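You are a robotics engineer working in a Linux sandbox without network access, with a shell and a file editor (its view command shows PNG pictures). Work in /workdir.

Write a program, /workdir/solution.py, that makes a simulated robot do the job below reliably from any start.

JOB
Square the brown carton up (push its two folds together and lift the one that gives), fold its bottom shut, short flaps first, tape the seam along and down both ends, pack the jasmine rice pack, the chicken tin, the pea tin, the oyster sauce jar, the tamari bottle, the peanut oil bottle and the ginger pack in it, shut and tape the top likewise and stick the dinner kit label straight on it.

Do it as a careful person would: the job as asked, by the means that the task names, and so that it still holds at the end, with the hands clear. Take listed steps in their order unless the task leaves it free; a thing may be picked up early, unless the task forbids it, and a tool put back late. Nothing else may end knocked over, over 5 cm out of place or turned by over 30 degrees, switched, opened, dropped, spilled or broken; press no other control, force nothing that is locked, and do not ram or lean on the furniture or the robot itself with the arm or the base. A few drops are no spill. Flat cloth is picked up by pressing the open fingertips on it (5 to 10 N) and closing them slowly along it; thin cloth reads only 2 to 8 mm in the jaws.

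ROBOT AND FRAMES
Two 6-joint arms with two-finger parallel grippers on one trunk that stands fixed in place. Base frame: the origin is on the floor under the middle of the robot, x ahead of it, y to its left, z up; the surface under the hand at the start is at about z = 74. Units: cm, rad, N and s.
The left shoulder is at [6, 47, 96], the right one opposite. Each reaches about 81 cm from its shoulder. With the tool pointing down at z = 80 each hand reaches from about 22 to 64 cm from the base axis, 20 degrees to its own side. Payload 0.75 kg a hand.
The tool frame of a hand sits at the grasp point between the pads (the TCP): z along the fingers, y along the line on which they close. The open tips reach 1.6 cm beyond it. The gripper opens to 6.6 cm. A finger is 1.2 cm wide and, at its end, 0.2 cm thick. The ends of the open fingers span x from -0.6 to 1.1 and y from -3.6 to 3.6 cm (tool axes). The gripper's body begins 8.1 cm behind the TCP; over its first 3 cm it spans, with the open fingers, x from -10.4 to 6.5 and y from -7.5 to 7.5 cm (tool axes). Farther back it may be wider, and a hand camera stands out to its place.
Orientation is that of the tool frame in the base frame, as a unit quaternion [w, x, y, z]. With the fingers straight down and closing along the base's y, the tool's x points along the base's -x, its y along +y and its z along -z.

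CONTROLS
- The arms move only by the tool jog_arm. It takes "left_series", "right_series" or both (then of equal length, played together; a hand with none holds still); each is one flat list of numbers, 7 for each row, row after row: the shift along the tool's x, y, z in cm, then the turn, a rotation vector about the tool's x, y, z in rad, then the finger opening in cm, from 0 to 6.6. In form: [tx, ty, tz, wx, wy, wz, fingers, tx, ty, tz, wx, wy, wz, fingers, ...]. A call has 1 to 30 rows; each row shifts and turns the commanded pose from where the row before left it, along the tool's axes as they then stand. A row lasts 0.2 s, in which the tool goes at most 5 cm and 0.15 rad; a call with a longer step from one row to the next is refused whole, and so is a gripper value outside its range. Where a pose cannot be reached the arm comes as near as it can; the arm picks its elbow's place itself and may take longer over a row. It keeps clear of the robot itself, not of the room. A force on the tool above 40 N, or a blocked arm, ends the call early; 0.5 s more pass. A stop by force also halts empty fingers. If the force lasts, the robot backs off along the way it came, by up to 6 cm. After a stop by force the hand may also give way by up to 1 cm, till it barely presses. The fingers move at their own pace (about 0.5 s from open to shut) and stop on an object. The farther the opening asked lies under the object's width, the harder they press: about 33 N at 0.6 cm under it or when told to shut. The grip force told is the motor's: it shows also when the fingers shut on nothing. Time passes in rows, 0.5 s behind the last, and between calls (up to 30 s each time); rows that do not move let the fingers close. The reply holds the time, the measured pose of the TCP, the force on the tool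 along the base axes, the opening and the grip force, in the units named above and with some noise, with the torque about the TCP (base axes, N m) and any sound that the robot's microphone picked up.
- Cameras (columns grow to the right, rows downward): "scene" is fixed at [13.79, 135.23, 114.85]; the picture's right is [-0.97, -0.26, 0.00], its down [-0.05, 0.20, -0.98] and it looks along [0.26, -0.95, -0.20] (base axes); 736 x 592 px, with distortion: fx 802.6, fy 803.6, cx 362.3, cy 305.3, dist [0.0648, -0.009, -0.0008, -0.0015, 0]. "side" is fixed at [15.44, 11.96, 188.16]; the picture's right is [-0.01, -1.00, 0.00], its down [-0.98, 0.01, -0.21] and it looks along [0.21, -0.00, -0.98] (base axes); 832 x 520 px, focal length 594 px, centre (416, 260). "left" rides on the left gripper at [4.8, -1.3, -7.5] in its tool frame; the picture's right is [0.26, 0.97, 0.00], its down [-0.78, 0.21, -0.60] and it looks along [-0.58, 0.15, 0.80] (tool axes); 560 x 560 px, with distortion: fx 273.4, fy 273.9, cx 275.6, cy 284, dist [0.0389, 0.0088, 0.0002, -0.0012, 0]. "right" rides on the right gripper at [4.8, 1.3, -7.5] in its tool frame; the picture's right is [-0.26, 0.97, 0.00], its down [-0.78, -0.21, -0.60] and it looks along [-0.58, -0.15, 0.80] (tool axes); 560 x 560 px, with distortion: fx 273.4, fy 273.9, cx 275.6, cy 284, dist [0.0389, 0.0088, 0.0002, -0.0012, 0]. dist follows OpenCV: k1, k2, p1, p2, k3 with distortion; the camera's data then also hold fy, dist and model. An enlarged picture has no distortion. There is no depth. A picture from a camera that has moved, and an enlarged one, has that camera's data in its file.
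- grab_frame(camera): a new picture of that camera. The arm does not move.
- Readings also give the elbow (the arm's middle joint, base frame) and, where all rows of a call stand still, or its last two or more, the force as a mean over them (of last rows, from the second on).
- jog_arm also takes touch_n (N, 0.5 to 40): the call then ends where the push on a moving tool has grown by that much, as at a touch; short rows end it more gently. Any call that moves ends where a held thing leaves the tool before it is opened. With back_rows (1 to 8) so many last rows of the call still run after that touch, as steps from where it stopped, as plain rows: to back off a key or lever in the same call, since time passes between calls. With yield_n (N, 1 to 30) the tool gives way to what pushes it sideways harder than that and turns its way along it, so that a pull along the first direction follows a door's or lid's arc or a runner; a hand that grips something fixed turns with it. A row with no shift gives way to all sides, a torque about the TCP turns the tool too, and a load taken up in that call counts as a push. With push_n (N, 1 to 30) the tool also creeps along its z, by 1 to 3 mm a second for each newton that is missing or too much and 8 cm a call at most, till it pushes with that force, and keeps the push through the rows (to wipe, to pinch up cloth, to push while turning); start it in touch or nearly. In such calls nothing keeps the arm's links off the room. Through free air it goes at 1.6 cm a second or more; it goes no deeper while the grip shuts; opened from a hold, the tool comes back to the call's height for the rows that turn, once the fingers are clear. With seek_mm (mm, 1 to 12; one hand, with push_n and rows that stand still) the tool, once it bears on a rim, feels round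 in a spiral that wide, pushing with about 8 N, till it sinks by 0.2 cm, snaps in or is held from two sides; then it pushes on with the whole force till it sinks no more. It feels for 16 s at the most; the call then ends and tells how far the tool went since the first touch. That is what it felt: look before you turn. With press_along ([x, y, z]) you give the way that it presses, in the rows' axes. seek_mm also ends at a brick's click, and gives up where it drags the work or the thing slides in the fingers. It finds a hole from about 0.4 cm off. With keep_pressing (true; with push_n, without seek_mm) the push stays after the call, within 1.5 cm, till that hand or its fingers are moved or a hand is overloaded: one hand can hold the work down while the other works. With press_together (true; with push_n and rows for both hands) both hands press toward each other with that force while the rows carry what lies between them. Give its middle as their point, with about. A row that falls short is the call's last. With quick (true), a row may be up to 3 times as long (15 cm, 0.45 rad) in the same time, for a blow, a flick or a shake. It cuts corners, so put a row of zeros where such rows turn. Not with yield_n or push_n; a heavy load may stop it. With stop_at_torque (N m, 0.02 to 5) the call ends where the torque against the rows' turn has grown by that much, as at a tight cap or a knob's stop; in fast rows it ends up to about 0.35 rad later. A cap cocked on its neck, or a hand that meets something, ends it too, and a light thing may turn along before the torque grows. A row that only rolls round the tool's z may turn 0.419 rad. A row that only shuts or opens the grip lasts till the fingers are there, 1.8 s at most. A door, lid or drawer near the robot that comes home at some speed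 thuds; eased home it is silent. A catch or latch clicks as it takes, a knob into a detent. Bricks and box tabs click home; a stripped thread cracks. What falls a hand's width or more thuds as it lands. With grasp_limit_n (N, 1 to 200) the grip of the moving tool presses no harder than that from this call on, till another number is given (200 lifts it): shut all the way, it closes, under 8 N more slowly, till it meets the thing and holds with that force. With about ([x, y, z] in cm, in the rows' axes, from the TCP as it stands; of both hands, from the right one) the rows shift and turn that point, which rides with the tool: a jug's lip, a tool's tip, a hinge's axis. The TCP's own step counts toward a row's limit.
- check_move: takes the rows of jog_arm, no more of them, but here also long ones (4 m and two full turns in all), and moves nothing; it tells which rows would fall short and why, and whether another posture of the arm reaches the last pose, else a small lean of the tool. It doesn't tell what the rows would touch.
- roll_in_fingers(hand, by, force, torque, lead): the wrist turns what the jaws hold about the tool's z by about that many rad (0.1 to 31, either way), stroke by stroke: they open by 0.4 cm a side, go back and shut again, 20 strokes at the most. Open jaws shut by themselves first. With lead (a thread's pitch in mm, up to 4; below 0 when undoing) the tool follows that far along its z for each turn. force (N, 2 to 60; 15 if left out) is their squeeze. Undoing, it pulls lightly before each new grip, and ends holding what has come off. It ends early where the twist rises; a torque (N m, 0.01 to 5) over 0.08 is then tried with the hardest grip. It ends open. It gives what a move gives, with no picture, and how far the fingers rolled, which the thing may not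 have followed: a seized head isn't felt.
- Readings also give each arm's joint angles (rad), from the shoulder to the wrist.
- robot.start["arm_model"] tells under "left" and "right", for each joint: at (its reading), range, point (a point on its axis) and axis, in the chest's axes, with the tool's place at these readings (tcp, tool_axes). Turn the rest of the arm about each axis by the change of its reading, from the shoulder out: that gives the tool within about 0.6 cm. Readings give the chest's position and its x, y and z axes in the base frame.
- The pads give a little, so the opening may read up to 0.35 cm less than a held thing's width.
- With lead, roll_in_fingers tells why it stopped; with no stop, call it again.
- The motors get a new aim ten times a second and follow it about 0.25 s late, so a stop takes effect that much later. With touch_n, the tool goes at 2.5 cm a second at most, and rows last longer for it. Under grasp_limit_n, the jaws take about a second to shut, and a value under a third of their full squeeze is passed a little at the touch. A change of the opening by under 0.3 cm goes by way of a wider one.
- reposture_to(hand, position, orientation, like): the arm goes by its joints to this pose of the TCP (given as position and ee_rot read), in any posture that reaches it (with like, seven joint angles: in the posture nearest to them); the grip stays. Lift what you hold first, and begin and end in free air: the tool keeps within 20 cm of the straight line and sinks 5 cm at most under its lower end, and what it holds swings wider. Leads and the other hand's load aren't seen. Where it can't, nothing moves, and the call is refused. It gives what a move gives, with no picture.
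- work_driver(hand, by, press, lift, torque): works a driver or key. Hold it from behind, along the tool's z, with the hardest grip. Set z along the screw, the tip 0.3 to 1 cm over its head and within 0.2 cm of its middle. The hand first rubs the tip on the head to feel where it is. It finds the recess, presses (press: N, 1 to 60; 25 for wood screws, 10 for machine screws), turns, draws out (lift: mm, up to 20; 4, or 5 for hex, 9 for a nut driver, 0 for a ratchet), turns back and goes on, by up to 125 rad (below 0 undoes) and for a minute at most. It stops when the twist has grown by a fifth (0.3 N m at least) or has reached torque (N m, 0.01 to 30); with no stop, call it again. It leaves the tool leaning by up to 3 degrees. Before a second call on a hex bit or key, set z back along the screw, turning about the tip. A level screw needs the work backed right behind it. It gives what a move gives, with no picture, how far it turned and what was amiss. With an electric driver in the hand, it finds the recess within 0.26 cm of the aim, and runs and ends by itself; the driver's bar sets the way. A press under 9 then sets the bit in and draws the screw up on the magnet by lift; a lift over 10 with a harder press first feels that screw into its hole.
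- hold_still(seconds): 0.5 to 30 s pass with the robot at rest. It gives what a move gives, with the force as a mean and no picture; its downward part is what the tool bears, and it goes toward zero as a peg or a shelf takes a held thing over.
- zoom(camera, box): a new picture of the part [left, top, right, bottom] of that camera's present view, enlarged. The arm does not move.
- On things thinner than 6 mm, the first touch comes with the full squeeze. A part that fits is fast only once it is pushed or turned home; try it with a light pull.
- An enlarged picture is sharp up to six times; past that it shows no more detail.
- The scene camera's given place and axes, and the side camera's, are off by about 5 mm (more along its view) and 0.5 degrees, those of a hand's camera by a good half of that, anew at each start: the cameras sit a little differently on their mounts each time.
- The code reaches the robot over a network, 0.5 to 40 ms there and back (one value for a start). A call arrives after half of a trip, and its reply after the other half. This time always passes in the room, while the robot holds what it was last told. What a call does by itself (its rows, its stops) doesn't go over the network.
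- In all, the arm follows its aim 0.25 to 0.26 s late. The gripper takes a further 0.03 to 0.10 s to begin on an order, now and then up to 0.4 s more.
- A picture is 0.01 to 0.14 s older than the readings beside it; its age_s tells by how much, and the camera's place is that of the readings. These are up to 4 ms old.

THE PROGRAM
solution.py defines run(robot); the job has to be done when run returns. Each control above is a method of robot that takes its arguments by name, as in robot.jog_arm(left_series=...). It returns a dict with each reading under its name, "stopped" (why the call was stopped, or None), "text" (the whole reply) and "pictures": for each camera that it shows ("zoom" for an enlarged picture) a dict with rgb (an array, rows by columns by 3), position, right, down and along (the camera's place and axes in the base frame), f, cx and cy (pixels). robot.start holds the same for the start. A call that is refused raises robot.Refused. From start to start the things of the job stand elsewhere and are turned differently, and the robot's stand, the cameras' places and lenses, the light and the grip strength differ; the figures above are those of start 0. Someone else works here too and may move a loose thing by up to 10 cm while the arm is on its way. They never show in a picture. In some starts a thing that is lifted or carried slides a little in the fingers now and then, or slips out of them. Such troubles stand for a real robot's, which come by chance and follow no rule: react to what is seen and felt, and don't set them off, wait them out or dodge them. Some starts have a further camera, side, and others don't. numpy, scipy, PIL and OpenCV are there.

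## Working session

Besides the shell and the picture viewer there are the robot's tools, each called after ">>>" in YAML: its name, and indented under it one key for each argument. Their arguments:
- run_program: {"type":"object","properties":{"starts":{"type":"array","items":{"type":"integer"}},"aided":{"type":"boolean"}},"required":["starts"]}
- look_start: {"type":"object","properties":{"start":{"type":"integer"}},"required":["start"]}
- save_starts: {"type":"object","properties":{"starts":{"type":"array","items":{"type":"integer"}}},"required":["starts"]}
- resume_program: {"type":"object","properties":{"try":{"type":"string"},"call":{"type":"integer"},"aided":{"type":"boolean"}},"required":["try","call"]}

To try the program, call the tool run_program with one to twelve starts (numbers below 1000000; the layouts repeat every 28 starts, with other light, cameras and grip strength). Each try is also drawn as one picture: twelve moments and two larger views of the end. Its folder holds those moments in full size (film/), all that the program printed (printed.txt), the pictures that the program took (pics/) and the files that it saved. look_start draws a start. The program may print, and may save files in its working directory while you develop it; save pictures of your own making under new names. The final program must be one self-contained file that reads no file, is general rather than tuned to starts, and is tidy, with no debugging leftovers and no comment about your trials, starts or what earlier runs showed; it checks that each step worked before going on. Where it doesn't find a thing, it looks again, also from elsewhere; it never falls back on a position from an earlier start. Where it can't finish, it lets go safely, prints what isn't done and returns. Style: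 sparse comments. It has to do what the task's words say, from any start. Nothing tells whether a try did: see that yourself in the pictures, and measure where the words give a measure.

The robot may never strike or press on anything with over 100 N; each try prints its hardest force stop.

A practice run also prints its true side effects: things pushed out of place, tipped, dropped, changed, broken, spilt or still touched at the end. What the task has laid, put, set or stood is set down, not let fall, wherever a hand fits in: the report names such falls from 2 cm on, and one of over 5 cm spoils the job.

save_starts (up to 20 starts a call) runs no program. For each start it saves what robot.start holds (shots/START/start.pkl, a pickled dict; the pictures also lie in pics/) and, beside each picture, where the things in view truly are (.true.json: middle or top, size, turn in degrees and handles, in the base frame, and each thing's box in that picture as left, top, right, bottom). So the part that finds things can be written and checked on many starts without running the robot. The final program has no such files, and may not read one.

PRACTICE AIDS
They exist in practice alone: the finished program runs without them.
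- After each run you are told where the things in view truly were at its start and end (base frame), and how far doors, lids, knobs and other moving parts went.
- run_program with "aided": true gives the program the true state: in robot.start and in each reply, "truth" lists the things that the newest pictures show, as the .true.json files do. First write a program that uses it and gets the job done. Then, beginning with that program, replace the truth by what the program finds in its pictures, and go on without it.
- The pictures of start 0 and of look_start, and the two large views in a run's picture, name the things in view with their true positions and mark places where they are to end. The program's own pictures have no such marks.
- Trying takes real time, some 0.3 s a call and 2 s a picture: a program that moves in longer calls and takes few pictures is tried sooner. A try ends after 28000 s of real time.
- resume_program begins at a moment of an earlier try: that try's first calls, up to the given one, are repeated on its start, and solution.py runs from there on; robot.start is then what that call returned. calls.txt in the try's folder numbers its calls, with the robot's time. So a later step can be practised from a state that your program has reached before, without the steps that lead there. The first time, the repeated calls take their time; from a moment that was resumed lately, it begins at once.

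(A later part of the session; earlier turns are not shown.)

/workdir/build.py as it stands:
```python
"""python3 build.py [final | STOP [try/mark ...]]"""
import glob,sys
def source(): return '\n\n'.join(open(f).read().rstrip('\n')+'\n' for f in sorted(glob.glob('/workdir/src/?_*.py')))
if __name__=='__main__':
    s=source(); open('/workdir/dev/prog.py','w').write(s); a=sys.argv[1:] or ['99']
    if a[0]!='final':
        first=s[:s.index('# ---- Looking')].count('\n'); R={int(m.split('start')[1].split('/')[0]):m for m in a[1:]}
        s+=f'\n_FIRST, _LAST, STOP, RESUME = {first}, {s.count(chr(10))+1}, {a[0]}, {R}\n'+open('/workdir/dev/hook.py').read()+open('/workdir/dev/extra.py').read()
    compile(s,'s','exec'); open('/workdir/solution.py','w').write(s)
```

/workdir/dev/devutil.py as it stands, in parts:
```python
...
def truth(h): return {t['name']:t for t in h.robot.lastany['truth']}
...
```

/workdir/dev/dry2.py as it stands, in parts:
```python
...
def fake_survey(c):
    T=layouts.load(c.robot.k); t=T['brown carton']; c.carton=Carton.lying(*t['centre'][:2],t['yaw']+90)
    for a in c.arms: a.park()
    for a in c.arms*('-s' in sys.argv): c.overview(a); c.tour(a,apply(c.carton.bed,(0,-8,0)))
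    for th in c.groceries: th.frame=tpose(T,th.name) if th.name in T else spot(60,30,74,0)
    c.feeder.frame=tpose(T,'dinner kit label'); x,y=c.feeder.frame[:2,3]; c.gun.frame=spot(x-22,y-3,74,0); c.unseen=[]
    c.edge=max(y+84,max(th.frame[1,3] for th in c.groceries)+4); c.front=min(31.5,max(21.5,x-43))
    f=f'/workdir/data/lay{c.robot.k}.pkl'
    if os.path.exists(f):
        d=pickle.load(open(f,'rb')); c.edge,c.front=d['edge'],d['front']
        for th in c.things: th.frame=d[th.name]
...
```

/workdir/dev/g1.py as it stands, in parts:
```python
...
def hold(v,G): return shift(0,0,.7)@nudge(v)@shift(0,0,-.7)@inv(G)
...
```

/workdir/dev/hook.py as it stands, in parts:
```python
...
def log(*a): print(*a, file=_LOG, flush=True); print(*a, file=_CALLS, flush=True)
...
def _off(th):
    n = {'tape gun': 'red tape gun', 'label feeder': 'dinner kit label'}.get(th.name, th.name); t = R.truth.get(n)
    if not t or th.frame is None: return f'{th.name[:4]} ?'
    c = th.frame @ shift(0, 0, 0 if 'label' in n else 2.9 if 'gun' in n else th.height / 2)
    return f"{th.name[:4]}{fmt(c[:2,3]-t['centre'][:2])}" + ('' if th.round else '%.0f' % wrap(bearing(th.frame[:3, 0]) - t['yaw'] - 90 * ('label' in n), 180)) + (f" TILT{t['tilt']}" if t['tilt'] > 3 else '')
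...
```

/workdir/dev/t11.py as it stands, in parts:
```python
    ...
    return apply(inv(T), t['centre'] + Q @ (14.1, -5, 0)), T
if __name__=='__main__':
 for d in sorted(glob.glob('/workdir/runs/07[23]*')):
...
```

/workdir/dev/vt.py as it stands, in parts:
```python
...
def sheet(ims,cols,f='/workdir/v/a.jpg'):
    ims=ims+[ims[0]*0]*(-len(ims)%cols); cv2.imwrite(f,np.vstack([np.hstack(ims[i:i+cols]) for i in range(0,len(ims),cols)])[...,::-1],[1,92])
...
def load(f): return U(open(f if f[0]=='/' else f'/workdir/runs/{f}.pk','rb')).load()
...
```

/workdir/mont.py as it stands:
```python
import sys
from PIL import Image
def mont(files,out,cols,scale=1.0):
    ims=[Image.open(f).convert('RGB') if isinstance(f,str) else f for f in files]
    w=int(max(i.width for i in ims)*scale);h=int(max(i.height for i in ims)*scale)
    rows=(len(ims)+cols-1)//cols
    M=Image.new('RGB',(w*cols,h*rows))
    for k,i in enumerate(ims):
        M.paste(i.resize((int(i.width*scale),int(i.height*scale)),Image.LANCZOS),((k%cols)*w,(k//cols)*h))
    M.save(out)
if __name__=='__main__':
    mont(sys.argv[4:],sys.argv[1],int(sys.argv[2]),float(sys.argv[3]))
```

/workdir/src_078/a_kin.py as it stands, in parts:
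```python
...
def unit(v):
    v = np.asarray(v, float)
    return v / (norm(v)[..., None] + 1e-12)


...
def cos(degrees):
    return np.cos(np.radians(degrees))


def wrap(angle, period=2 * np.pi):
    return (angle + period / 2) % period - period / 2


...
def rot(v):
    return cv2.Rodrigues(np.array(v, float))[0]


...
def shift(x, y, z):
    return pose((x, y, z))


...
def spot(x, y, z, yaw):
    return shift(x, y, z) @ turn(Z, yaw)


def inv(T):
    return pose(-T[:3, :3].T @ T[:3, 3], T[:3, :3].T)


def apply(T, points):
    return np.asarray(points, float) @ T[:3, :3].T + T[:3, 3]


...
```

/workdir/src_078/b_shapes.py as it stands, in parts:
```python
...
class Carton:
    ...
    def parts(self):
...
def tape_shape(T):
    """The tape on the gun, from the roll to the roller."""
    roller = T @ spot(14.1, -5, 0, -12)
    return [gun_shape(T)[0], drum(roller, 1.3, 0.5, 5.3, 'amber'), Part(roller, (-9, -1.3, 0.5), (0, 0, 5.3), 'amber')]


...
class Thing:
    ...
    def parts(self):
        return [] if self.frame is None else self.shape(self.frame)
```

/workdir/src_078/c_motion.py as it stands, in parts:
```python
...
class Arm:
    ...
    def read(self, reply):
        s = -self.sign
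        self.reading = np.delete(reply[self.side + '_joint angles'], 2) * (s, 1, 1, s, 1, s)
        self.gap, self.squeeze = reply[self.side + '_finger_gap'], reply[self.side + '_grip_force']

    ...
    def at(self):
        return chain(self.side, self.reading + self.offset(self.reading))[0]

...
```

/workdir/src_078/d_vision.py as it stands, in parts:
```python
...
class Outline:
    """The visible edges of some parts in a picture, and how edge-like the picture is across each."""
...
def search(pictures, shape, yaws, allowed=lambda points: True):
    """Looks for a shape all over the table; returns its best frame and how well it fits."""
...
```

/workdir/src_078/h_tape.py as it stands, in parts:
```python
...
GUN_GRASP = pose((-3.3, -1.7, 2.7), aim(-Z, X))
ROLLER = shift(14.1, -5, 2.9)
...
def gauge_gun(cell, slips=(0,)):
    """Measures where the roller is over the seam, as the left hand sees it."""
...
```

```bash
cd /workdir && cat src/c_motion.py; cat tm.sh; cat dev/g2.py
```

```text
# ---- Motion ----

# How far each joint yields to the arm's weight, to its friction and to a load.
DROOP = vec(0, 2.7, 2, 5, 4, 0) / 1000
DRAG = vec(4, 16, 10, 5, 6, 5) / 1000
GIVE = vec(5, 8, 6, 40, 40, 55) / 1000
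RAISE = vec(0, -1, 0, 0, 0, 0)


class Arm:
    def __init__(self, hands, side):
        self.hands, self.side, self.sign = hands, side, 1 if side == 'left' else -1
        self.errors, self.grip = np.zeros(18), OPEN
        self.carry()
        self.read(hands.robot.start)
        self.resync()
        self.home = self.solve(tip((34, 42 * self.sign, 106), lean(15, X), -X))

    def read(self, reply):
        s = -self.sign
        self.reading = np.delete(reply[self.side + '_joint angles'], 2) * (s, 1, 1, s, 1, s)
        self.gap, self.squeeze = reply[self.side + '_finger_gap'], reply[self.side + '_grip_force']

    def carry(self, thing=None, weight=0.0):
        self.held, self.weight, self.point = thing, weight, 1.6 * Z
        self.width, self.source = (self.gap, self.goal) if thing else (0, None)
        self.hold = inv(self.goal) @ thing.frame if thing else np.eye(4)
        self.load = [part.moved(inv(self.goal)) for part in thing.parts()] if thing else []

    def check_load(self):
        if self.held and self.gap < self.width / 3:
            self.held.frame = pose((self.goal - self.source)[:3, 3] * (0.7, 0.7, 0)) @ self.source @ self.hold
            self.held.lost = True
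            self.carry()
            raise Trouble('something slipped out of the fingers')
        if self.held:
            self.held.frame = self.goal @ self.hold

    def offset(self, q, errors=None):
        """How far the joints truly are from their readings."""
        errors = self.errors if errors is None else errors
        return np.radians(errors[:6] + errors[6:12] * weight_torques(self.side, q))

    def moment(self, T, force):
        centre = self.load[0].frame[:3, 3] if self.load else Z
        return np.cross(T[:3, :3] @ self.point, force) + np.cross(T[:3, :3] @ centre, self.weight * Z)

    def support(self, q):
        """What the command needs on top of a posture to bear the arm and its load, and to push with its point."""
        wrench = np.r_[self.weight * Z + self.force, self.moment(chain(self.side, q)[0], self.force)]
        return GIVE * (jacobian(self.side, q).T @ wrench) / 100 - DROOP * weight_torques(self.side, q)

    def resync(self):
        self.force, self.push = np.zeros((2, 3))
        self.sent = chain(self.side, self.reading + self.support(self.reading))[0]
        self.q = self.reading + self.offset(self.reading)
        self.drag, self.trim = np.zeros((2, 6))

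    def anchor(self):
        """Names the commanded pose outright, since it is not known after a stop."""
        robot, s = self.hands.robot, -self.sign
        self.resync()
        with contextlib.suppress(robot.Refused):
            self.read(robot.reposture_to(hand=self.side, position=self.sent[:3, 3].tolist(),
                                         orientation=np.roll(Rotation.from_matrix(self.sent[:3, :3]).as_quat(), 1).tolist(),
                                         like=np.insert(self.reading * (s, 1, 1, s, 1, s), 2, 0).tolist()))

    def renew(self):
        """Takes up pose and push again, which a stop of the other hand lets go too."""
        q, push = self.q, self.push
        self.anchor()
        self.push = push
        self.hands.send({self: [q] * 4})

    @property
    def goal(self):
        return chain(self.side, self.q)[0]

    @property
    def at(self):
        return chain(self.side, self.reading + self.offset(self.reading))[0]

    @property
    def lag(self):
        return self.at[:3, 3] - self.goal[:3, 3]

    def parts(self, q):
        T = chain(self.side, q)[0]
        return arm_parts(self.side, q, max(self.gap, self.grip)) + [part.moved(T) for part in self.load]

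    def solve(self, T, like=np.zeros(6)):
        options = [q for q in postures(self.side, T) if ease(q - self.offset(q)) > 0]
        require(options, f'the {self.side} hand cannot reach {T[:3, 3].round()}')
        return min(options, key=lambda q: np.abs(q - like).sum())

    def within_reach(self, T):
        outward = unit((apply(T, -HAND * Z) - SHOULDER[self.side]) * (1, 1, 0))
        return pose(-1.2 * max(0, stretch(self.side, T) - 59) * outward) @ T

    def room(self, way, q):
        """How near the joints come to their ends along a list of poses, begun in a posture."""
        least = ease(q - self.offset(q))
        for A, B in zip(way, way[1:]):
            count = int(max(np.array(apart(A, B)) / (4, 0.2))) + 1
            for t in np.arange(1, count + 1) / count:
                before, q = q, min(postures(self.side, blend(A, B, t)), key=lambda p: np.abs(p - q).sum(), default=None)
                if q is None or np.abs(q - before).max() > 0.8:
                    return -1
                least = min(least, ease(q - self.offset(q)))
        return least

    def entry(self, way):
        """The room along a list of poses and the posture to begin it in."""
        rated = [(self.room(way, q), q) for q in postures(self.side, way[0])]
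        return max(rated, key=lambda r: min(r[0], 0.15) - np.abs(r[1] - self.q).sum() / 200, default=(-1, None))

    def row(self, q, remaining):
        self.force = self.force + (self.push - self.force) / (remaining if self.push.any() else min(2, remaining))
        self.drag = np.clip(self.drag + (q - self.q) / 0.008, -1, 1)
        self.trim = self.trim * np.exp(-norm(q - self.q) / 0.5)
        self.q = q
        step = inv(self.sent) @ chain(self.side, q - self.offset(q) + self.support(q) + DRAG * self.drag + self.trim)[0]
        slide, spin = step[:3, 3], rotvec(step[:3, :3])
        slide, spin = slide / max(1, norm(slide) / 4.99), spin / max(1, norm(spin) / 0.149)
        self.sent = self.sent @ pose(slide, rot(spin))
        return [float(v) for v in (*slide, *spin, self.grip)]

    def move(self, *way, speed=18.0, push=0 * Z):
        self.hands.move({self: way}, speed, lambda s: push)

    def slide(self, *offset, **options):
        self.move(shift(*offset) @ self.goal, **options)

    def back(self, distance, **options):
        self.move(self.goal @ shift(0, 0, -distance), **options)

    def fingers(self, gap):
        self.grip = min(gap, OPEN)
        self.hands.follow({self: [self.q]})

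    def clasp(self, width):
        self.fingers(0)
        return max(0.1, width - 0.7) < self.gap < width + 0.6

    def correct(self, share=0.9):
        """Takes the present lag out of the moves that follow, except along a push."""
        lag = self.q - self.reading - self.offset(self.reading)
        if self.push.any():
            J, along = jacobian(self.side, self.q), unit(self.push)
            depth = np.r_[along, np.cross(self.goal[:3, :3] @ self.point, along)] @ J @ lag
            lag = lag - np.linalg.solve(J, np.r_[depth * along, 0, 0, 0])
        self.trim = np.clip(self.trim + share * lag, -0.04, 0.04)

    def track(self, corners):
        """The rows of a way by the joints; while the wrist passes through straight, no other joint moves."""
        rows = []
        for a, b in zip(corners, corners[1:]):
            if a[4] * b[4] < 0 and (a != b).sum() > 1:
                straight = a + (b - a) * a[4] / (a[4] - b[4])
                rows += self.track([a, *[straight + np.clip(q, -0.3, 0.3) * np.eye(6)[4] for q in (a, b)], b])
                continue
            way = [chain(self.side, q)[0] for q in np.linspace(a, b, 9)]
            count = max(np.abs(b - a).max() / 0.2, 8 * (np.array([apart(*pair) for pair in zip(way, way[1:])]) / (4.2, 0.13)).max())
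            rows += list(np.linspace(a, b, int(count) + 2)[1:])
        return rows

    def detours(self, end):
        middle = (self.q + end) / 2
        yield []
        for height in (0.12, 0.25, 0.45):
            yield [middle + height * RAISE]
            yield [self.q + height * RAISE, end + height * RAISE]
        for height in (0, 0.2, 0.4):
            yield [self.q + height * RAISE, self.home, end + height * RAISE]
        rng = np.random.default_rng(0)
        for _ in range(150):
            yield [q + RAISE * rng.uniform(0, 0.3) + rng.normal(0, spread, 6) * (0.5, 0.3, 0.5, 1, 1, 1)
                   for q, spread in ((self.q, 0.15), (middle, 0.6), (end, 0.15))]

    def route(self, end):
        """A track to a posture round what is in the way; the berth narrows only toward the two ends."""
        obstacles = self.hands.obstacles(self)
        first, last = (clearances(self.parts(q), obstacles) for q in (self.q, end))
        widest = np.where(np.minimum(first, last) < -1, np.minimum(first, last), 3)
        best, chosen = -1.5, None
        for vias in self.detours(end):
            if any(ease(q) < min(0.1, ease(self.q), ease(end)) for q in vias):
                continue
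            track = self.track([self.q, *vias, end])
            spare = 0
            for k, q in enumerate(track):
                berth = np.minimum(widest, np.minimum(first + 0.7 * k, last + 0.7 * (len(track) - k - 2)))
                spare = min(spare, (clearances(self.parts(q), obstacles) - berth).min())
                if spare <= best:
                    break
            else:
                best, chosen = spare, track
                if best > -0.1:
                    break
        require(chosen, f'the {self.side} hand finds no free way')
        return chosen

    def travel(self, end):
        self.push = 0 * Z
        require(any(self.hands.play({self: self.route(end)}) for _ in range(4)), f'the {self.side} hand is held up')

    def reach(self, *way):
        """Travels to the first of some poses, in a posture from which the rest can be followed."""
        room, q = self.entry(way)
        require(room > 0, f'the {self.side} hand cannot work at {way[-1][:3, 3].round()}')
        self.travel(q)

    def park(self):
        self.grip = self.grip if self.held else OPEN
        if np.abs(self.q - self.home).max() > 0.01:
            self.travel(self.home)


class Hands:
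    def __init__(self, robot):
        self.robot, self.heard = robot, ''
        self.left, self.right = self.arms = [Arm(self, side) for side in SIDES]

    def other(self, arm):
        return self.arms[arm is self.left]

    def obstacles(self, arm):
        return FURNITURE + self.other(arm).parts(self.other(arm).q)

    def note(self, reply):
        self.heard += str(reply.get('heard', ''))
        for arm in self.arms:
            arm.read(reply)
        return reply['stopped'] or next((key for key in reply if 'out of reach' in key), None)

    def wait(self, seconds):
        self.note(self.robot.hold_still(seconds=seconds))

    def send(self, tracks):
        series = {arm.side + '_series': [v for k, q in enumerate(track[:30]) for v in arm.row(q, len(track) - k)]
                  for arm, track in tracks.items()}
        return self.note(self.robot.jog_arm(**series))

    def play(self, tracks):
        """Sends joint tracks of equal length; False if the robot stopped short."""
        for first in range(0, max(map(len, tracks.values())), 30):
            stop = self.send({arm: track[first:] for arm, track in tracks.items()})
            for arm in self.arms:
                if stop and arm in tracks:
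                    arm.anchor()
                elif stop:
                    arm.renew()
                elif np.abs(arm.q - arm.reading).max() > 1.5:
                    arm.q = arm.solve(arm.goal, arm.reading)
            for arm in self.arms:
                arm.check_load()
            if stop:
                return False
        return True

    def follow(self, tracks):
        """Plays tracks, and goes on more slowly after a stop, which the joints' friction alone can cause."""
        pushes = {arm: arm.push for arm in tracks}
        for _ in tries(3, 'a hand is held up'):
            for arm in tracks:
                arm.push = pushes[arm]
            if self.play(tracks):
                return
            done = sum(norm(np.array(track) - arm.q) for arm, track in tracks.items()).argmin()
            tracks = {arm: [q for pair in zip([arm.q, *track[done:]], track[done:]) for q in np.linspace(*pair, 3)[1:]]
                      for arm, track in tracks.items()}

    def move(self, ways, speed=18.0, push=None):
        """Moves one hand or both straight through their lists of poses, leg for leg, while a push builds up or fades."""
        for arm in ways:
            arm.push = push(arm.sign) if push else 0 * Z
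        legs = max(len(way) for way in ways.values())
        ways = {arm: [arm.goal, *way] + [way[-1]] * (legs - len(way)) for arm, way in ways.items()}
        pace = vec(0.2 * speed, min(0.12, 0.02 * speed))
        clock = np.cumsum([0] + [1e-3 + max((apart(*way[k:k + 2]) / pace).max() for way in ways.values()) for k in range(legs)])
        rows = int(max(clock[-1], *[norm(arm.push - arm.force) / 4 for arm in ways])) + 1
        moments = np.interp(np.linspace(0, clock[-1], rows + 1)[1:], clock, np.arange(legs + 1)) - 1e-9
        tracks = {arm: [arm.q] for arm in ways}
        for (arm, way), s in itertools.product(ways.items(), moments):
            tracks[arm].append(arm.solve(blend(way[int(s)], way[int(s) + 1], s % 1), tracks[arm][-1]))
            require(np.abs(tracks[arm][-1] - tracks[arm][-2]).max() < 2, f'the {arm.side} wrist is at its end')
        self.follow({arm: track[1:] for arm, track in tracks.items()})

    def both(self, way, speed=18.0, push=None):
        """Moves each hand through the poses that a function gives for its side, 1 or -1."""
        self.move({arm: way(arm.sign) for arm in self.arms}, speed, push)
#!/bin/bash
grep -E 'R\(.*T\(|rip|snap|  tape ' runs/$1/moves.txt | sed -E "s/^([0-9]+) .*F(\[[^]]*\]) g([0-9.]*) R/\1 R/; s/ +S=.*C\(/ C(/; s/ t90$//; s/,(87|79)\.[0-9]\) y/) /; s/.*-- [0-9]+ \{'heard': (.*)\}/  \1/; s/ +gun [0-9]+ .*sup/ gauge/" | awk '{ if ($0 ~ /^  /) printf "%s", $0; else printf "\n%s", $0 }' | sed -E 's/ \([^)]*\)//g; s/["'"'"']//g'
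from vt import *
p=load('069_start4/p0220'); cell=p.arm.hands; arm=cell.right; top=cell.carton.top
seen=p.place; p.hiding=[]
def tape_parts(T): return [drum(T@shift(4.15,1.1,0),5.25,.5,5.3,'amber'), drum(T@shift(14.1,-5,0),1.3,.5,5.3,'amber'),Part(T@spot(14.1,-5,0,-12),(-9,-1.3,.5),(0,0,5.3),'amber')]
lid=[Part(top,(-11.2,s*.08,-4),(11.2,s*8.2,.2),'brown') for s in(-1,1)]+[Part(top,(-10.5,-.08,0),(10.5,.08,.25),'sauce')]
ims=[]
rng=np.random.default_rng(0)
for k in range(14):
    d=rng.normal(0,1,6)*(0.5,.5,.5,2,4,3)*(k>0); s2=seen@nudge(rng.normal(0,1,6)*(.4,.4,.4,1.5,1.5,1.5)*(k>0))
    G=lambda v: arm.at@nudge(d)@nudge(v[:6])@arm.hold
    v,s,n=fit([p],lambda v: cell.carton.parts()+tape_parts(G(v)),np.zeros(12),(.7,.7,.7,3,5,4,.5,.5,.5,2,2,2),(24,12,6,3,1.5),lambda p,v:s2@nudge(v[6:]))
    print(v,round(s,2),n,apply(inv(top),(G(v)@ROLLER)[:3,3]),np.degrees(np.arccos(G(v)[2,2])).round())
    if k<2:
        im=p.rgb.copy()
        for u in Outline(p,cell.carton.parts()+tape_parts(G(v)),2).pixels: cv2.circle(im,tuple(np.rint(u).astype(int).tolist()),2,(0,255,0),-1)
        for u in p.project(apply(top,[(x,0,.2) for x in range(-11,12,2)])): cv2.circle(im,tuple(np.rint(u).astype(int).tolist()),2,(255,0,0),-1)
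        ims.append(im)
sheet(ims,2)
```

```bash
cd /workdir && cat dev/vt.py; ls runs | tail -50; ./tm.sh 078_start54; echo; ./tm.sh 078_start28; grep -h "  gun " runs/07[468]_*/log.txt | cut -c1-150 | wc -l
```

```text
"""offline vision test helpers"""
import sys,pickle,time,os; sys.path[:0]=['/workdir','/workdir/dev']
import build; open('/workdir/dev/prog.py','w').write(build.source())
from prog import *
np.set_printoptions(precision=2,suppress=True,linewidth=200)
class A:
    gap=6.6
    def __init__(s,side): s.side=side; s.errors=np.zeros(18)
    def offset(s,q,e): return np.radians(e[:6]+e[6:12]*weight_torques(s.side,q))
def survey(s,errors=None):
    D,T=pickle.load(open(f'/workdir/data/survey{s}.pkl','rb')); arms={k:A(k) for k in SIDES}; P=[]
    if errors is not None: arms['left'].errors,arms['right'].errors=errors[:18],errors[18:36]
    for k,d,q in D:
        arms[k].reading=q[k]; o=SIDES[k=='left']; P.append(Picture(d,arms[k],arm_parts(o,q[o],6.6)))
    return P,T
def draw(p,parts,im=None,col=(0,255,0)):
    im=p.rgb.copy() if im is None else im
    for u in Outline(p,parts,2).pixels: im[tuple(np.clip(np.rint(u[::-1]).astype(int),0,559))]=col
    return im
def crop(p,im,at,size,out=240):
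    u=p.project(np.array(at)); r=max(10,p.focal[0]*size/norm(at-p.place[:3,3])); M=np.array([[out/2/r,0,out/2-u[0]*out/2/r],[0,out/2/r,out/2-u[1]*out/2/r]])
    return cv2.warpAffine(im,M,(out,out),flags=cv2.INTER_LINEAR)
def sheet(ims,cols,f='/workdir/v/a.jpg'):
    ims=ims+[ims[0]*0]*(-len(ims)%cols); cv2.imwrite(f,np.vstack([np.hstack(ims[i:i+cols]) for i in range(0,len(ims),cols)])[...,::-1],[1,92])
STARTS=(1,9,14,15,16,20,21,25)
def tpose(T,n): t=T[n]; return spot(*t['centre'][:2],74,t['yaw']+90*('label' in n))
import prog,glob
class U(pickle.Unpickler):
    def persistent_load(s,n): return getattr(prog,n,None)
def _pset(p,d): vars(p).update(d,rgb=np.ascontiguousarray(cv2.imdecode(d['rgb'],1)[...,::-1]),clear=cv2.imdecode(d['clear'],0))
Picture.__setstate__=_pset
def load(f): return U(open(f if f[0]=='/' else f'/workdir/runs/{f}.pk','rb')).load()
def pics(run,word=''): return [p for p in map(load,sorted(glob.glob(f'/workdir/runs/{run}/p[0-9]*.pk'))) if word in p.where]
def small(im,n=330): return cv2.resize(im,(n,n),interpolation=cv2.INTER_AREA)
073_start10
073_start11
073_start12
073_start13
073_start17
073_start18
073_start19
073_start22
073_start23
073_start24
073_start26
073_start27
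074_start1
074_start10
074_start11
074_start12
074_start13
074_start14
074_start15
074_start17
074_start19
074_start24
074_start25
074_start27
075_start11
076_start28
076_start30
076_start31
076_start32
076_start33
076_start34
076_start35
076_start36
076_start37
076_start44
076_start46
076_start48
077_start0
078_start28
078_start33
078_start39
078_start40
078_start41
078_start44
078_start48
078_start49
078_start50
078_start51
078_start53
078_start54

237 R(40.5,-18.1,-10.5)T(40.6,-16.5,-10.6)t92 C(41.5,4.7) 145
238 R(40.4,-18.2,7.1)T(40.3,-16.7,7.0)t93 C(41.5,4.7) 145
239 R(8.9,-0.2,5.1)T(9.1,1.3,4.6)t96 C(41.5,4.7) 145
 gauge 0.27  R(9.3,0.9,6.9)T(9.0,1.7,4.6)t96
242 R(8.8,0.1,4.0)T(8.5,0.6,1.8)t93 C(41.5,4.7) 145
 gauge 0.41  R(8.8,0.1,3.8)T(8.6,0.5,1.7)t93  rip
245 R(14.9,-0.3,-1.6)T(12.7,0.1,-1.9)t94 C(41.6,4.8) 145  snap, rip
246 R(14.4,-0.7,-3.3)T(12.9,0.5,-4.4)t93 P2+5.3 C(41.4,4.6) 144
247 R(13.8,-0.9,-2.6)T(12.9,0.4,-5.7)t93 P4+5.3 C(41.3,4.6) 144
248 R(13.6,-0.9,-1.7)T(12.9,0.7,-5.6)t93 P6+4.0 C(41.3,4.7) 144
249 R(13.6,-0.9,-1.4)T(12.9,1.0,-5.7)t92 P6+3.7 C(41.2,4.6) 144
250 R(13.5,-1.0,-1.1)T(12.9,0.9,-5.6)t91 P6+2.8 C(41.1,4.6) 144  rip
251 R(13.6,-0.9,1.0)T(12.9,1.3,-3.5)t92 P6+2.2 C(41.1,4.6) 144
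252 R(14.6,0.0,3.3)T(13.6,1.7,0.4)t94 C(41.3,4.7) 144  rip
253 R(9.2,0.2,4.2)T(9.1,2.2,1.7)t98 C(41.4,4.7) 144
 gauge 0.29  R(9.3,1.2,3.7)T(8.9,2.2,1.7)t98  rip
256 R(9.8,0.0,3.6)T(9.5,0.9,1.5)t96 C(41.5,4.8) 144
257 R(10.0,-0.1,3.3)T(9.6,0.6,1.5)t96 P3+2.7 C(41.5,4.8) 144  rip
258 R(10.1,-0.5,2.8)T(8.1,-0.1,1.3)t95 P6+3.0 C(41.5,4.8) 144
259 R(11.3,-0.7,1.3)T(5.7,-0.9,1.2)t91 P8+1.2 C(41.5,4.8) 144  rip
260 R(11.8,-0.6,0.2)T(2.0,-0.8,0.9)t89 P8-4.1 C(41.5,4.8) 144  rip
261 R(8.2,-0.6,0.5)T(-1.6,-0.9,0.9)t90 P8-5.7 C(41.5,4.8) 144  rip
262 R(4.1,-0.5,0.5)T(-5.6,-1.0,0.8)t90 P8-4.5 C(41.5,4.8) 144  rip
264 R(-0.5,-0.9,0.5)T(-8.8,-1.2,-0.5)t90 P8-5.2 C(39.9,5.6,88.9) y144 t91  rip
268 R(-2.7,-0.5,-0.4)T(-12.2,-1.1,-0.5)t90 P8-4.8 C(40.9,5.3) 145  snap
269 R(-4.4,-0.6,-0.3)T(-12.5,-0.8,-0.8)t91 P8-4.6 C(40.9,5.3) 145
270 R(-14.1,0.2,3.1)T(-19.7,0.1,2.4)t93 C(40.9,5.4) 145
271 R(-14.6,-0.0,-0.3)T(-17.3,0.1,-5.4)t95 C(40.8,5.4) 145
272 R(-10.5,-0.2,0.5)T(-12.4,-0.4,-5.4)t93 P2-2.7 C(40.8,5.4) 145
273 R(-10.4,-0.5,1.0)T(-12.3,-0.5,-4.9)t93 P4-3.7 C(40.8,5.4) 145
274 R(-10.2,-0.3,1.1)T(-12.2,-0.2,-4.8)t94 P6-4.2 C(40.8,5.4) 145
275 R(-10.0,-0.2,1.1)T(-12.2,-0.1,-5.0)t95 P6-4.8 C(40.8,5.4) 145
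276 R(-9.9,-0.2,-0.3)T(-12.2,-0.1,-6.4)t94 P6-4.0 C(40.8,5.4) 145
277 R(-9.9,-0.2,-1.9)T(-12.2,-0.0,-8.1)t94 P6-4.0 C(40.8,5.4) 145
278 R(-14.4,1.1,-1.4)T(-17.5,1.0,-7.0)t94 C(40.8,5.4) 145
279 R(-10.2,0.4,1.3)T(-12.2,0.3,-4.9)t93 P3-3.0 C(40.8,5.4) 145
280 R(-10.1,0.2,1.4)T(-12.3,0.4,-5.0)t94 P6-3.2 C(40.8,5.4) 145  rip
281 R(-9.9,0.2,1.5)T(-12.1,0.2,-4.8)t94 P8-4.7 C(40.8,5.4) 145
282 R(-9.5,0.2,0.4)T(-12.3,0.5,-5.8)t95 P8-7.1 C(40.8,5.4) 145
283 R(-9.5,0.3,-0.9)T(-12.3,0.5,-7.1)t95 P8-6.5 C(40.8,5.4) 145
284 R(-9.4,0.4,-2.1)T(-12.1,0.6,-8.1)t95 P8-5.6 C(40.8,5.4) 145  snap
285 R(-17.7,0.1,4.8)T(-24.0,0.1,5.6)t92 C(40.8,5.4) 145
286 R(39.0,-16.3,8.8)T(34.5,-18.9,4.8)t96 C(40.8,5.4) 145
287 R(39.3,-16.0,-8.0)T(34.9,-18.6,-11.9)t97 C(40.8,5.4) 145
288 R(37.7,-13.5,-14.9)T(41.8,-18.1,-15.9)t14 C(40.8,5.5) 145  tape 305 [1.0, 1.0, 0.33]
324 R(42.6,-23.6,-10.4)T(42.8,-21.7,-10.2)t93 C(40.2,6.2) 145
325 R(43.1,-23.7,7.3)T(42.9,-21.9,7.2)t93 C(40.2,6.2) 145
326 R(8.7,0.3,4.8)T(8.9,1.8,4.5)t96 C(40.2,6.2) 145
 gauge 0.14  R(8.3,1.7,4.7)T(8.7,1.9,4.5)t96
329 R(8.4,0.2,3.6)T(8.9,0.3,3.4)t91 C(40.2,6.3) 145
 gauge 0.31  R(8.4,0.1,3.6)T(8.9,0.3,3.5)t91
332 R(14.4,-0.4,-1.9)T(14.6,-0.0,-2.3)t93 C(40.2,6.3) 145  rip
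333 R(12.6,-0.6,-3.7)T(12.8,-0.1,-4.0)t91 P2+0.7 C(40.2,6.3) 145
334 R(12.5,-0.6,-3.5)T(12.6,-0.2,-3.9)t91 P4+0.5 C(40.2,6.2) 145
335 R(12.4,-0.7,-3.4)T(12.8,-0.1,-4.0)t91 P6-0.3 C(40.1,6.2) 145
336 R(12.2,-0.7,-2.9)T(12.7,-0.2,-3.9)t90 P6-1.0 C(40.1,6.2) 145  rip
337 R(12.1,-0.6,-1.4)T(12.7,-0.2,-2.9)t91 P6-1.2 C(40.1,6.2) 145  rip
338 R(11.9,-0.4,0.9)T(12.7,-0.2,-1.8)t91 P6-0.9 C(40.1,6.2) 145
339 R(14.6,0.1,3.8)T(15.4,0.2,1.4)t91 C(40.1,6.2) 145
340 R(9.2,-0.0,3.9)T(10.0,0.1,3.6)t90 C(40.1,6.2) 145
 gauge 0.25  R(8.8,-0.7,5.1)T(10.1,0.1,3.6)t90
343 R(10.0,0.0,3.2)T(11.1,1.0,1.9)t94 C(40.2,6.2) 145  rip
344 R(10.1,0.1,2.6)T(11.3,0.9,1.4)t94 P3+1.3 C(40.3,6.3) 145  rip
345 R(11.3,-1.2,-0.8)T(12.7,-0.5,-2.0)t89 P6-3.4 C(40.3,6.3) 145
346 R(11.0,-1.5,-2.2)T(12.7,-0.8,-3.5)t89 P8-8.5 C(40.2,6.3) 145  rip
347 R(9.1,-1.8,-3.4)T(12.8,-0.9,-4.5)t88 P8-7.6 C(40.2,6.3) 145
348 R(7.7,-1.9,-3.6)T(13.6,-1.1,-3.9)t87 P8-5.3 C(40.1,6.2) 145
349 R(6.0,-1.9,-2.7)T(13.0,-1.1,-1.8)t86 P8-0.7 C(40.1,6.2) 145  snap
351 R(-5.6,-1.7,-2.0)T(-0.6,-11.0,-3.8)t102 P8-6.2 C(28.1,22.8) -162
355 R(-7.4,-1.6,-3.0)T(-3.1,-10.9,-4.8)t96 P8-7.5 C(28.0,23.0) -161
356 R(-8.4,-1.5,-3.5)T(-3.9,-11.1,-5.3)t93 P8-5.3 C(28.0,23.0) -161
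357 R(-14.5,0.3,2.9)T(-8.8,-7.2,1.7)t87 C(28.0,23.1) -161
358 R(-14.0,0.1,0.9)T(-8.3,-8.1,1.6)t90 C(28.0,23.1) -161
359 R(-11.8,0.1,-0.6)T(-7.3,-10.2,0.5)t89 P2-6.2 C(28.0,23.1) -161
360 R(-11.3,-0.2,-0.8)T(-7.0,-10.6,0.4)t89 P4-7.7 C(28.0,23.1) -161
361 R(-10.5,-0.2,-0.8)T(-6.8,-11.3,0.2)t89 P6-8.4 C(28.0,23.1) -161
362 R(-10.3,-0.0,-0.8)T(-6.7,-11.4,0.2)t89 P6-8.7 C(28.0,23.1) -161
363 R(-10.1,0.3,-0.8)T(-6.4,-11.4,0.2)t90 P6-9.2 C(28.0,23.1) -161
364 R(-10.1,0.5,-1.2)T(-6.3,-11.6,0.2)t91 P6-9.6 C(28.0,23.1) -161
365 R(-13.7,0.9,0.1)T(-8.5,-9.9,0.8)t88 C(28.8,24.1) -165
366 R(-11.7,0.7,-0.8)T(-7.5,-11.4,0.1)t88 P3-4.9 C(28.8,24.1) -165
367 R(-11.0,0.4,-1.1)T(-7.3,-12.2,-0.3)t88 P6-6.9 C(28.8,24.1) -165
368 R(-10.2,0.2,-1.3)T(-7.0,-13.0,-0.4)t87 P8-7.8 C(28.8,24.1) -165
369 R(-9.8,0.5,-1.0)T(-6.6,-13.0,-0.4)t89 P8-8.8 C(28.8,24.1) -165
370 R(-9.7,0.8,-1.3)T(-6.3,-12.8,-0.8)t89 P8-8.7 C(28.8,24.1) -165
371 R(-9.5,1.0,-1.3)T(-6.1,-12.9,-0.7)t91 P8-10.7 C(28.8,24.1) -165
372 R(-13.5,-0.2,-0.6)T(-8.8,-11.5,0.2)t89 C(29.4,24.9) -168
373 R(-11.9,-0.7,-1.3)T(-8.3,-13.2,-0.7)t88 P3-2.9 C(29.4,24.9) -168
374 R(-11.2,-1.0,-1.4)T(-8.0,-13.9,-0.9)t89 P6-5.3 C(29.4,24.9) -168
375 R(-10.6,-1.1,-1.1)T(-7.8,-14.2,-0.8)t89 P8-8.3 C(29.4,24.9) -168
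376 R(-10.1,-0.9,-1.0)T(-7.2,-14.5,-0.6)t89 P8-8.4 C(29.4,24.9) -168
377 R(-9.9,-0.9,-1.7)T(-7.2,-14.7,-1.3)t90 P8-9.0 C(29.4,24.9) -168
378 R(-9.6,-0.7,-2.0)T(-6.8,-14.8,-1.5)t91 P8-10.1 C(29.4,24.9) -168
379 R(-18.1,0.3,4.9)T(-12.2,-11.4,3.6)t81 C(31.5,26.8) -177
380 R(40.4,-18.5,7.6)T(24.0,-62.1,7.0)t85 C(31.5,26.8) -177
381 R(40.8,-18.2,-9.3)T(24.5,-62.0,-9.9)t86 C(31.5,26.8) -177
382 R(40.4,-16.6,-17.1)T(26.1,-57.1,-14.5)t13 C(31.5,26.8) -177

250 R(38.3,-19.5,-10.6)T(38.0,-18.6,-11.1)t93 C(42.5,6.0) 146
251 R(38.6,-19.1,7.0)T(38.6,-18.3,6.6)t93 C(42.5,6.0) 146
252 R(8.6,-0.0,4.8)T(8.7,1.2,4.5)t96 C(42.5,6.0) 146
 gauge 0.39  R(9.4,0.5,6.8)T(8.6,1.2,4.5)t96
255 R(8.9,0.1,4.2)T(8.3,0.8,1.9)t94 C(42.5,6.1) 146
 gauge 0.39  R(9.1,0.3,3.9)T(8.3,0.9,1.8)t94  rip
258 R(14.9,-0.3,-2.0)T(12.7,0.1,-2.0)t94 C(42.5,6.1) 146  rip
259 R(13.9,-0.7,-3.8)T(12.7,0.1,-6.2)t93 P2+4.1 C(42.3,5.9) 146
260 R(13.5,-0.9,-2.3)T(12.9,0.4,-6.9)t93 P4+6.1 C(42.2,5.9) 146
261 R(13.6,-0.9,-0.3)T(12.9,1.2,-5.0)t93 P6+4.2 C(41.9,5.7) 145
262 R(13.6,-0.8,0.1)T(12.7,1.3,-4.6)t92 P6+3.5 C(41.9,5.7) 145
263 R(13.7,-0.8,0.7)T(12.8,1.1,-4.0)t91 P6+2.9 C(41.8,5.7) 145  rip
264 R(13.6,-0.8,2.0)T(12.7,1.1,-2.7)t91 P6+2.6 C(41.8,5.7) 145
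265 R(14.2,-0.0,3.0)T(14.0,1.3,-1.2)t94 C(42.2,6.0) 145
266 R(9.5,0.0,3.7)T(12.0,1.4,1.1)t95 C(42.3,6.0) 145
 gauge 0.43  R(9.7,0.4,3.4)T(12.0,1.4,1.1)t95
269 R(10.2,-0.2,2.4)T(12.5,1.0,0.1)t94 C(42.3,6.0) 145
270 R(10.3,-0.7,0.8)T(12.5,0.4,-1.5)t93 P3-1.7 C(42.3,6.0) 145
271 R(10.4,-0.9,-0.6)T(12.6,0.1,-3.0)t92 P6-5.3 C(42.3,6.0) 145
272 R(10.3,-1.2,-1.8)T(12.8,-0.2,-4.2)t91 P8-6.5 C(42.3,6.0) 145  rip
273 R(9.5,-1.7,-3.2)T(12.8,-0.8,-5.5)t89 P8-7.9 C(42.3,6.0) 145
274 R(7.6,-1.8,-3.4)T(14.2,-0.8,-4.7)t86 P8-6.4 C(42.0,5.8) 145
275 R(6.4,-1.6,-2.3)T(13.7,-0.5,-2.2)t85 P8-0.9 C(42.0,5.7) 145210
```

```bash
cd /workdir && cat > dev/g3.py <<'E'
from vt import *
import re
out=[]
for d in sorted(glob.glob('/workdir/runs/07[3468]_*')):
    for n in re.findall(r'^  gun (\d+)',open(d+'/log.txt').read(),re.M):
        f=f'{d}/p{int(n):04d}.pk'
        if os.path.exists(f): out.append(f)
print(len(out)); open('/workdir/data/guns.txt','w').write('\n'.join(out))
E
cd dev && python3 g3.py; cd ..; grep -h "  gun " runs/07[3468]_*/log.txt | python3 -c "
import sys,re,numpy as np
E=[]
for l in sys.stdin:
    m=re.search(r'R\((.*?)\)T\((.*?)\)',l)
    if m: E.append(np.array(eval(m[1]))-eval(m[2]))
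E=np.array(E); print(len(E),np.median(E,0),E.std(0),(np.abs(E).max(1)>1).sum(),(np.abs(E).max(1)>1.5).sum())
"; python3 mont.py v/a.jpg 3 1 runs/078_start28/v_*_gun.jpg runs/078_start54/v_0{241,328,342}_gun.jpg
```

```text
230
224 [-0.1 -0.2  0.1] [0.57418542 0.22833239 0.69325959] 24 17
```

View /workdir/v/a.jpg

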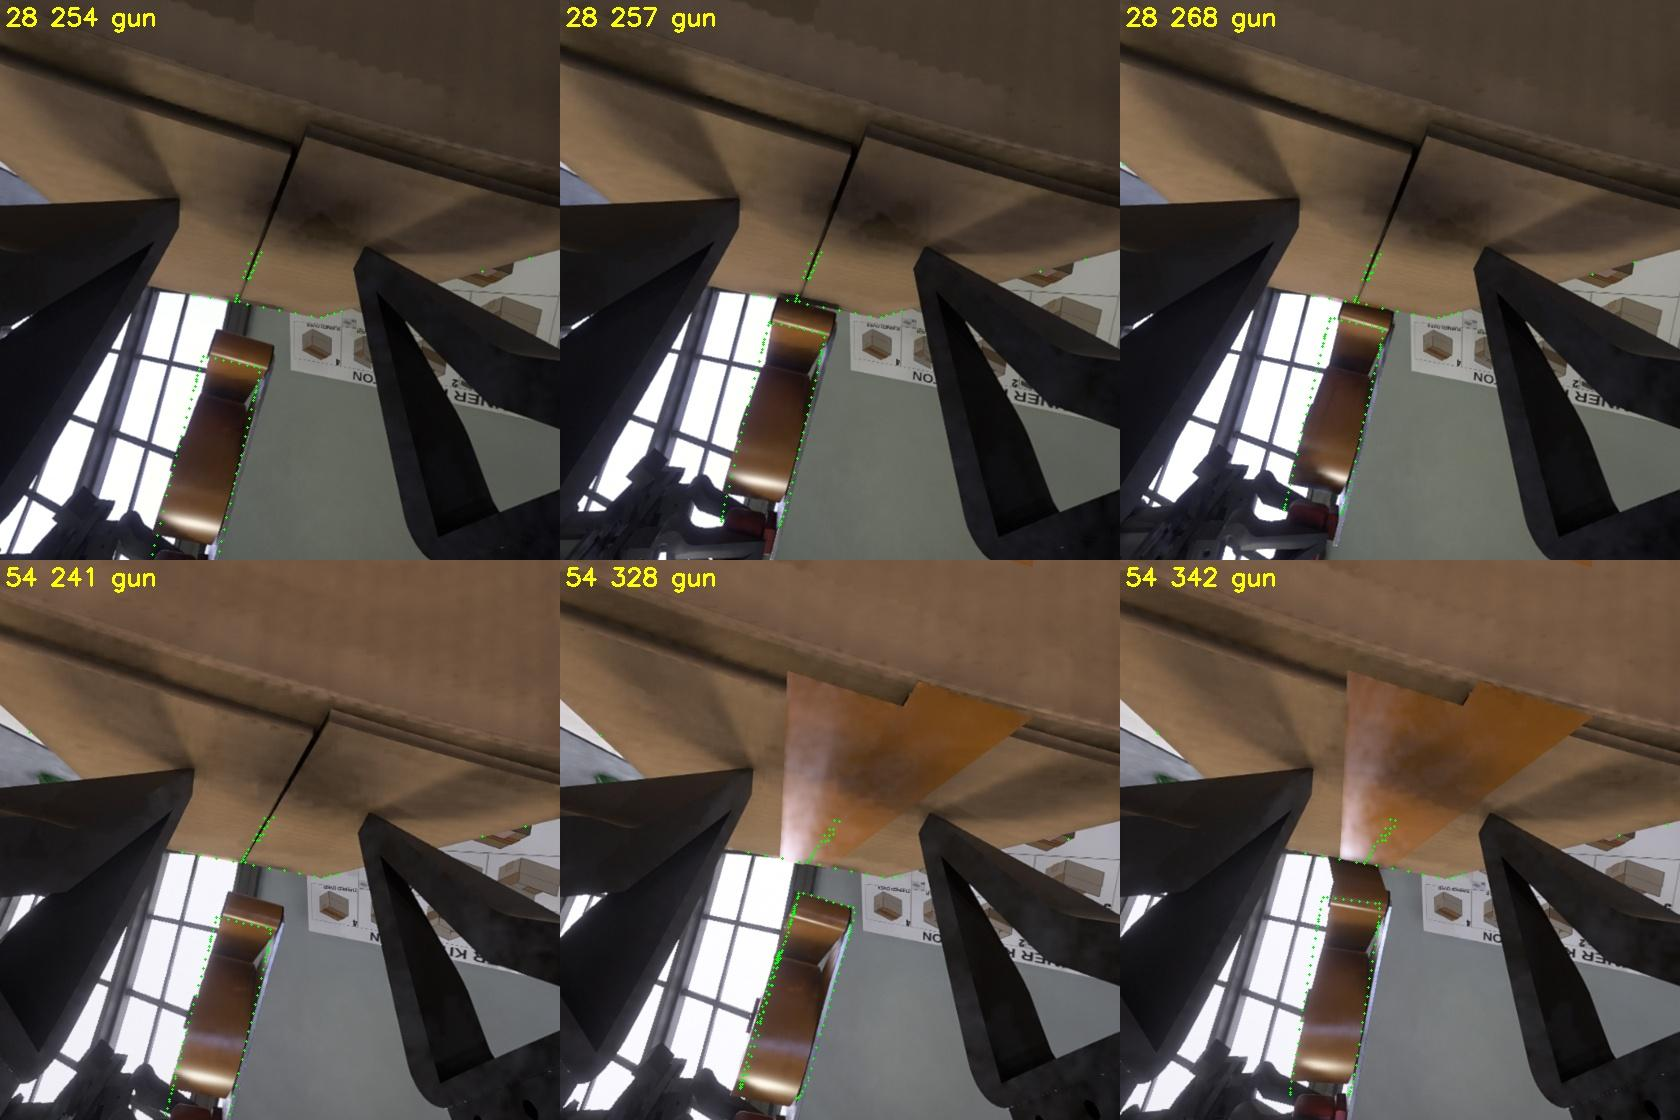

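```bash
cd /workdir && cat ed.py && cat > dev/g4.py <<'E'
from vt import *
from multiprocessing import Pool
def true_roller(p):
    a=p.arm.hands.right; t,b=p.truth.get('red tape gun'),p.truth.get('brown carton'); G=a.at@a.hold; c=a.hands.carton
    if not t or not b: return None
    u, v = unit(apply(G, (0, 0, 2.9)) - apply(G, (-9.35, -1.7, 2.9))), unit(np.array(t['centre']) - t['handles'][0]); Q = rot(np.cross(u, v)) @ G[:3, :3]
    yaw = c.yaw + wrap(b['yaw'] - c.yaw, 180); side = np.sign(apply(inv(c.frame), b['centre'])[1]); T = spot(*b['centre'], yaw) @ shift(-8 * side * cos(c.corner), -8.16 * side, 5.6)
    return apply(inv(T), t['centre'] + Q @ (14.1, -5, 0))
FITS=[]; oldfit=prog.fit
def nf(*a,**k):
    r=oldfit(*a,**k); FITS.append(r); return r
prog.fit=nf
def one(f):
    p=load(f); cell=p.arm.hands; arm=cell.right; FITS.clear()
    first=np.abs(arm.hold@GUN_GRASP-np.eye(4)).max()<1e-6
    T=true_roller(p)
    if T is None: return None
    R0=apply(inv(cell.carton.top),(arm.at@arm.hold@ROLLER)[:3,3])
    cell.picture=lambda a:p
    import inspect
    if first and len(inspect.signature(prog.gauge_gun).parameters)>1: prog.gauge_gun(cell,(-3,-1.5,0,1.5,3))
    else: prog.gauge_gun(cell)
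    T=true_roller(p)
    R=apply(inv(cell.carton.top),(arm.at@arm.hold@ROLLER)[:3,3])
    im=p.rgb.copy()
    for u in Outline(p,cell.carton.parts()+tape_shape(arm.at@arm.hold),2).pixels: cv2.circle(im,tuple(np.rint(u).astype(int).tolist()),1,(0,255,0),-1)
    im=im[240:,100:340].copy(); cv2.putText(im,f[14:-3].replace('start',''),(2,15),0,.5,(255,255,0),1)
    return f[14:-3],first,R0-T,R-T,[round(r[1],2) for r in FITS],im
if __name__=='__main__':
    F=open('/workdir/data/guns.txt').read().split()
    with Pool(2) as P: res=[r for r in P.map(one,F) if r]
    E=np.array([r[3] for r in res]); print(len(E),np.median(E,0),E.std(0),'>1:',(np.abs(E).max(1)>1).sum(),'>1.5:',(np.abs(E).max(1)>1.5).sum(),'sup',np.quantile([max(r[4]) for r in res],(0,.05,.5,1)))
    bad=sorted(res,key=lambda r:-np.abs(r[3]).max())[:21]
    for r in bad: print(*r[:5])
    sheet([r[5] for r in bad],7)
E
cd dev && time python3 g4.py
```

```text
import glob
def sub(*pairs):
    """replace in whichever src file holds the text"""
    for a,b in zip(pairs[::2],pairs[1::2]):
        F=[f for f in sorted(glob.glob('/workdir/src/?_*.py')) if a in open(f).read()]
        if not F: print('NOT FOUND:',a[:70])
        for f in F: s=open(f).read(); open(f,'w').write(s.replace(a,b))
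def put(text):
    """replace a whole def/class by name (same indentation)"""
    import re
    text=text.strip('\n')+'\n'; head=re.match(r'( *)(def|class) \w+[(:]',text); ind=head.group(1)
    for f in sorted(glob.glob('/workdir/src/?_*.py')):
        s=open(f).read(); m=re.search('^'+re.escape(head.group(0)),s,re.M)
        if m:
            e=re.compile(r'\n+(?= {0,%d}\S)|\n*\Z'%len(ind)).search(s,m.end())
            open(f,'w').write(s[:m.start()]+text.rstrip('\n')+s[e.start():]); return
    print('NOT FOUND:',head.group(0))
224 [-0.02 -0.21  0.07] [0.56 0.25 0.69] >1: 28 >1.5: 18 sup [0.23 0.36 0.55 0.82]
074_start11/p0216 False [-3.7  -1.72  5.26] [-3.77 -0.81  5.41] [np.float64(0.41)]
074_start11/p0213 True [-1.61 -2.36  1.27] [-1.5  -1.15  4.11] [np.float64(0.45), np.float64(0.45), np.float64(0.42), np.float64(0.38), np.float64(0.43)]
078_start28/p0268 False [-2.3  -1.47  2.46] [-2.33 -1.1   2.31] [np.float64(0.43)]
078_start28/p0254 True [ 0.05 -1.09  0.46] [ 0.74 -0.85  2.29] [np.float64(0.42), np.float64(0.41), np.float64(0.41), np.float64(0.4), np.float64(0.38)]
078_start39/p0500 True [-0.05 -1.54  0.03] [ 1.05 -0.31  2.29] [np.float64(0.42), np.float64(0.36), np.float64(0.42), np.float64(0.41), np.float64(0.36)]
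078_start33/p0267 True [-0.11 -2.49  0.08] [ 0.29 -0.99  2.23] [np.float64(0.43), np.float64(0.31), np.float64(0.38), np.float64(0.38), np.float64(0.29)]
076_start32/p0523 True [ 0.32 -0.66  0.25] [ 0.03 -0.56  2.21] [np.float64(0.43), np.float64(0.44), np.float64(0.42), np.float64(0.4), np.float64(0.36)]
078_start28/p0257 False [ 0.62 -0.74  2.38] [ 0.76 -0.51  2.2 ] [np.float64(0.4)]
078_start54/p0241 True [-0.34 -1.77  0.38] [-0.51 -1.05  2.13] [np.float64(0.41), np.float64(0.42), np.float64(0.32), np.float64(0.32), np.float64(0.27)]
078_start39/p0522 False [ 1.27 -0.39  2.48] [ 1.56 -0.28  2.13] [np.float64(0.41)]
078_start54/p0244 False [ 0.19 -0.51  2.19] [ 0.26 -0.43  2.12] [np.float64(0.4)]
073_start17/p0238 False [-0.16 -0.41  1.38] [-0.34 -1.    2.1 ] [np.float64(0.56)]
078_start49/p0241 True [ 0.19 -1.81  0.14] [-0.09 -1.57  2.1 ] [np.float64(0.29), np.float64(0.36), np.float64(0.28), np.float64(0.25), np.float64(0.18)]
078_start39/p0503 False [1.42 0.18 2.28] [ 1.54 -0.17  2.09] [np.float64(0.42)]
074_start13/p0284 True [ 2.11 -2.56 -0.01] [ 2.07 -0.38 -0.2 ] [np.float64(0.4), np.float64(0.38), np.float64(0.42), np.float64(0.41), np.float64(0.35)]
074_start13/p0287 False [ 1.9  -0.22 -0.1 ] [ 1.98 -0.15 -0.13] [np.float64(0.45)]
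078_start54/p0255 False [ 0.31 -2.07  2.36] [ 0.39 -0.96  1.98] [np.float64(0.28)]
074_start13/p0298 False [ 1.76  0.06 -0.06] [1.8  0.   0.44] [np.float64(0.42)]
078_start54/p0328 True [-0.17 -1.39  0.19] [-0.17 -1.39  0.19] [np.float64(0.22), np.float64(0.22), np.float64(0.23), np.float64(0.23), np.float64(0.12)]
076_start31/p0578 False [-0.77 -0.78  0.54] [-0.84 -0.18  1.38] [np.float64(0.49)]
076_start36/p0538 False [-0.21 -0.35  0.65] [-0.38 -0.55  1.37] [np.float64(0.35)]
real	0m43.176s
user	1m22.208s
sys	0m0.285s
```

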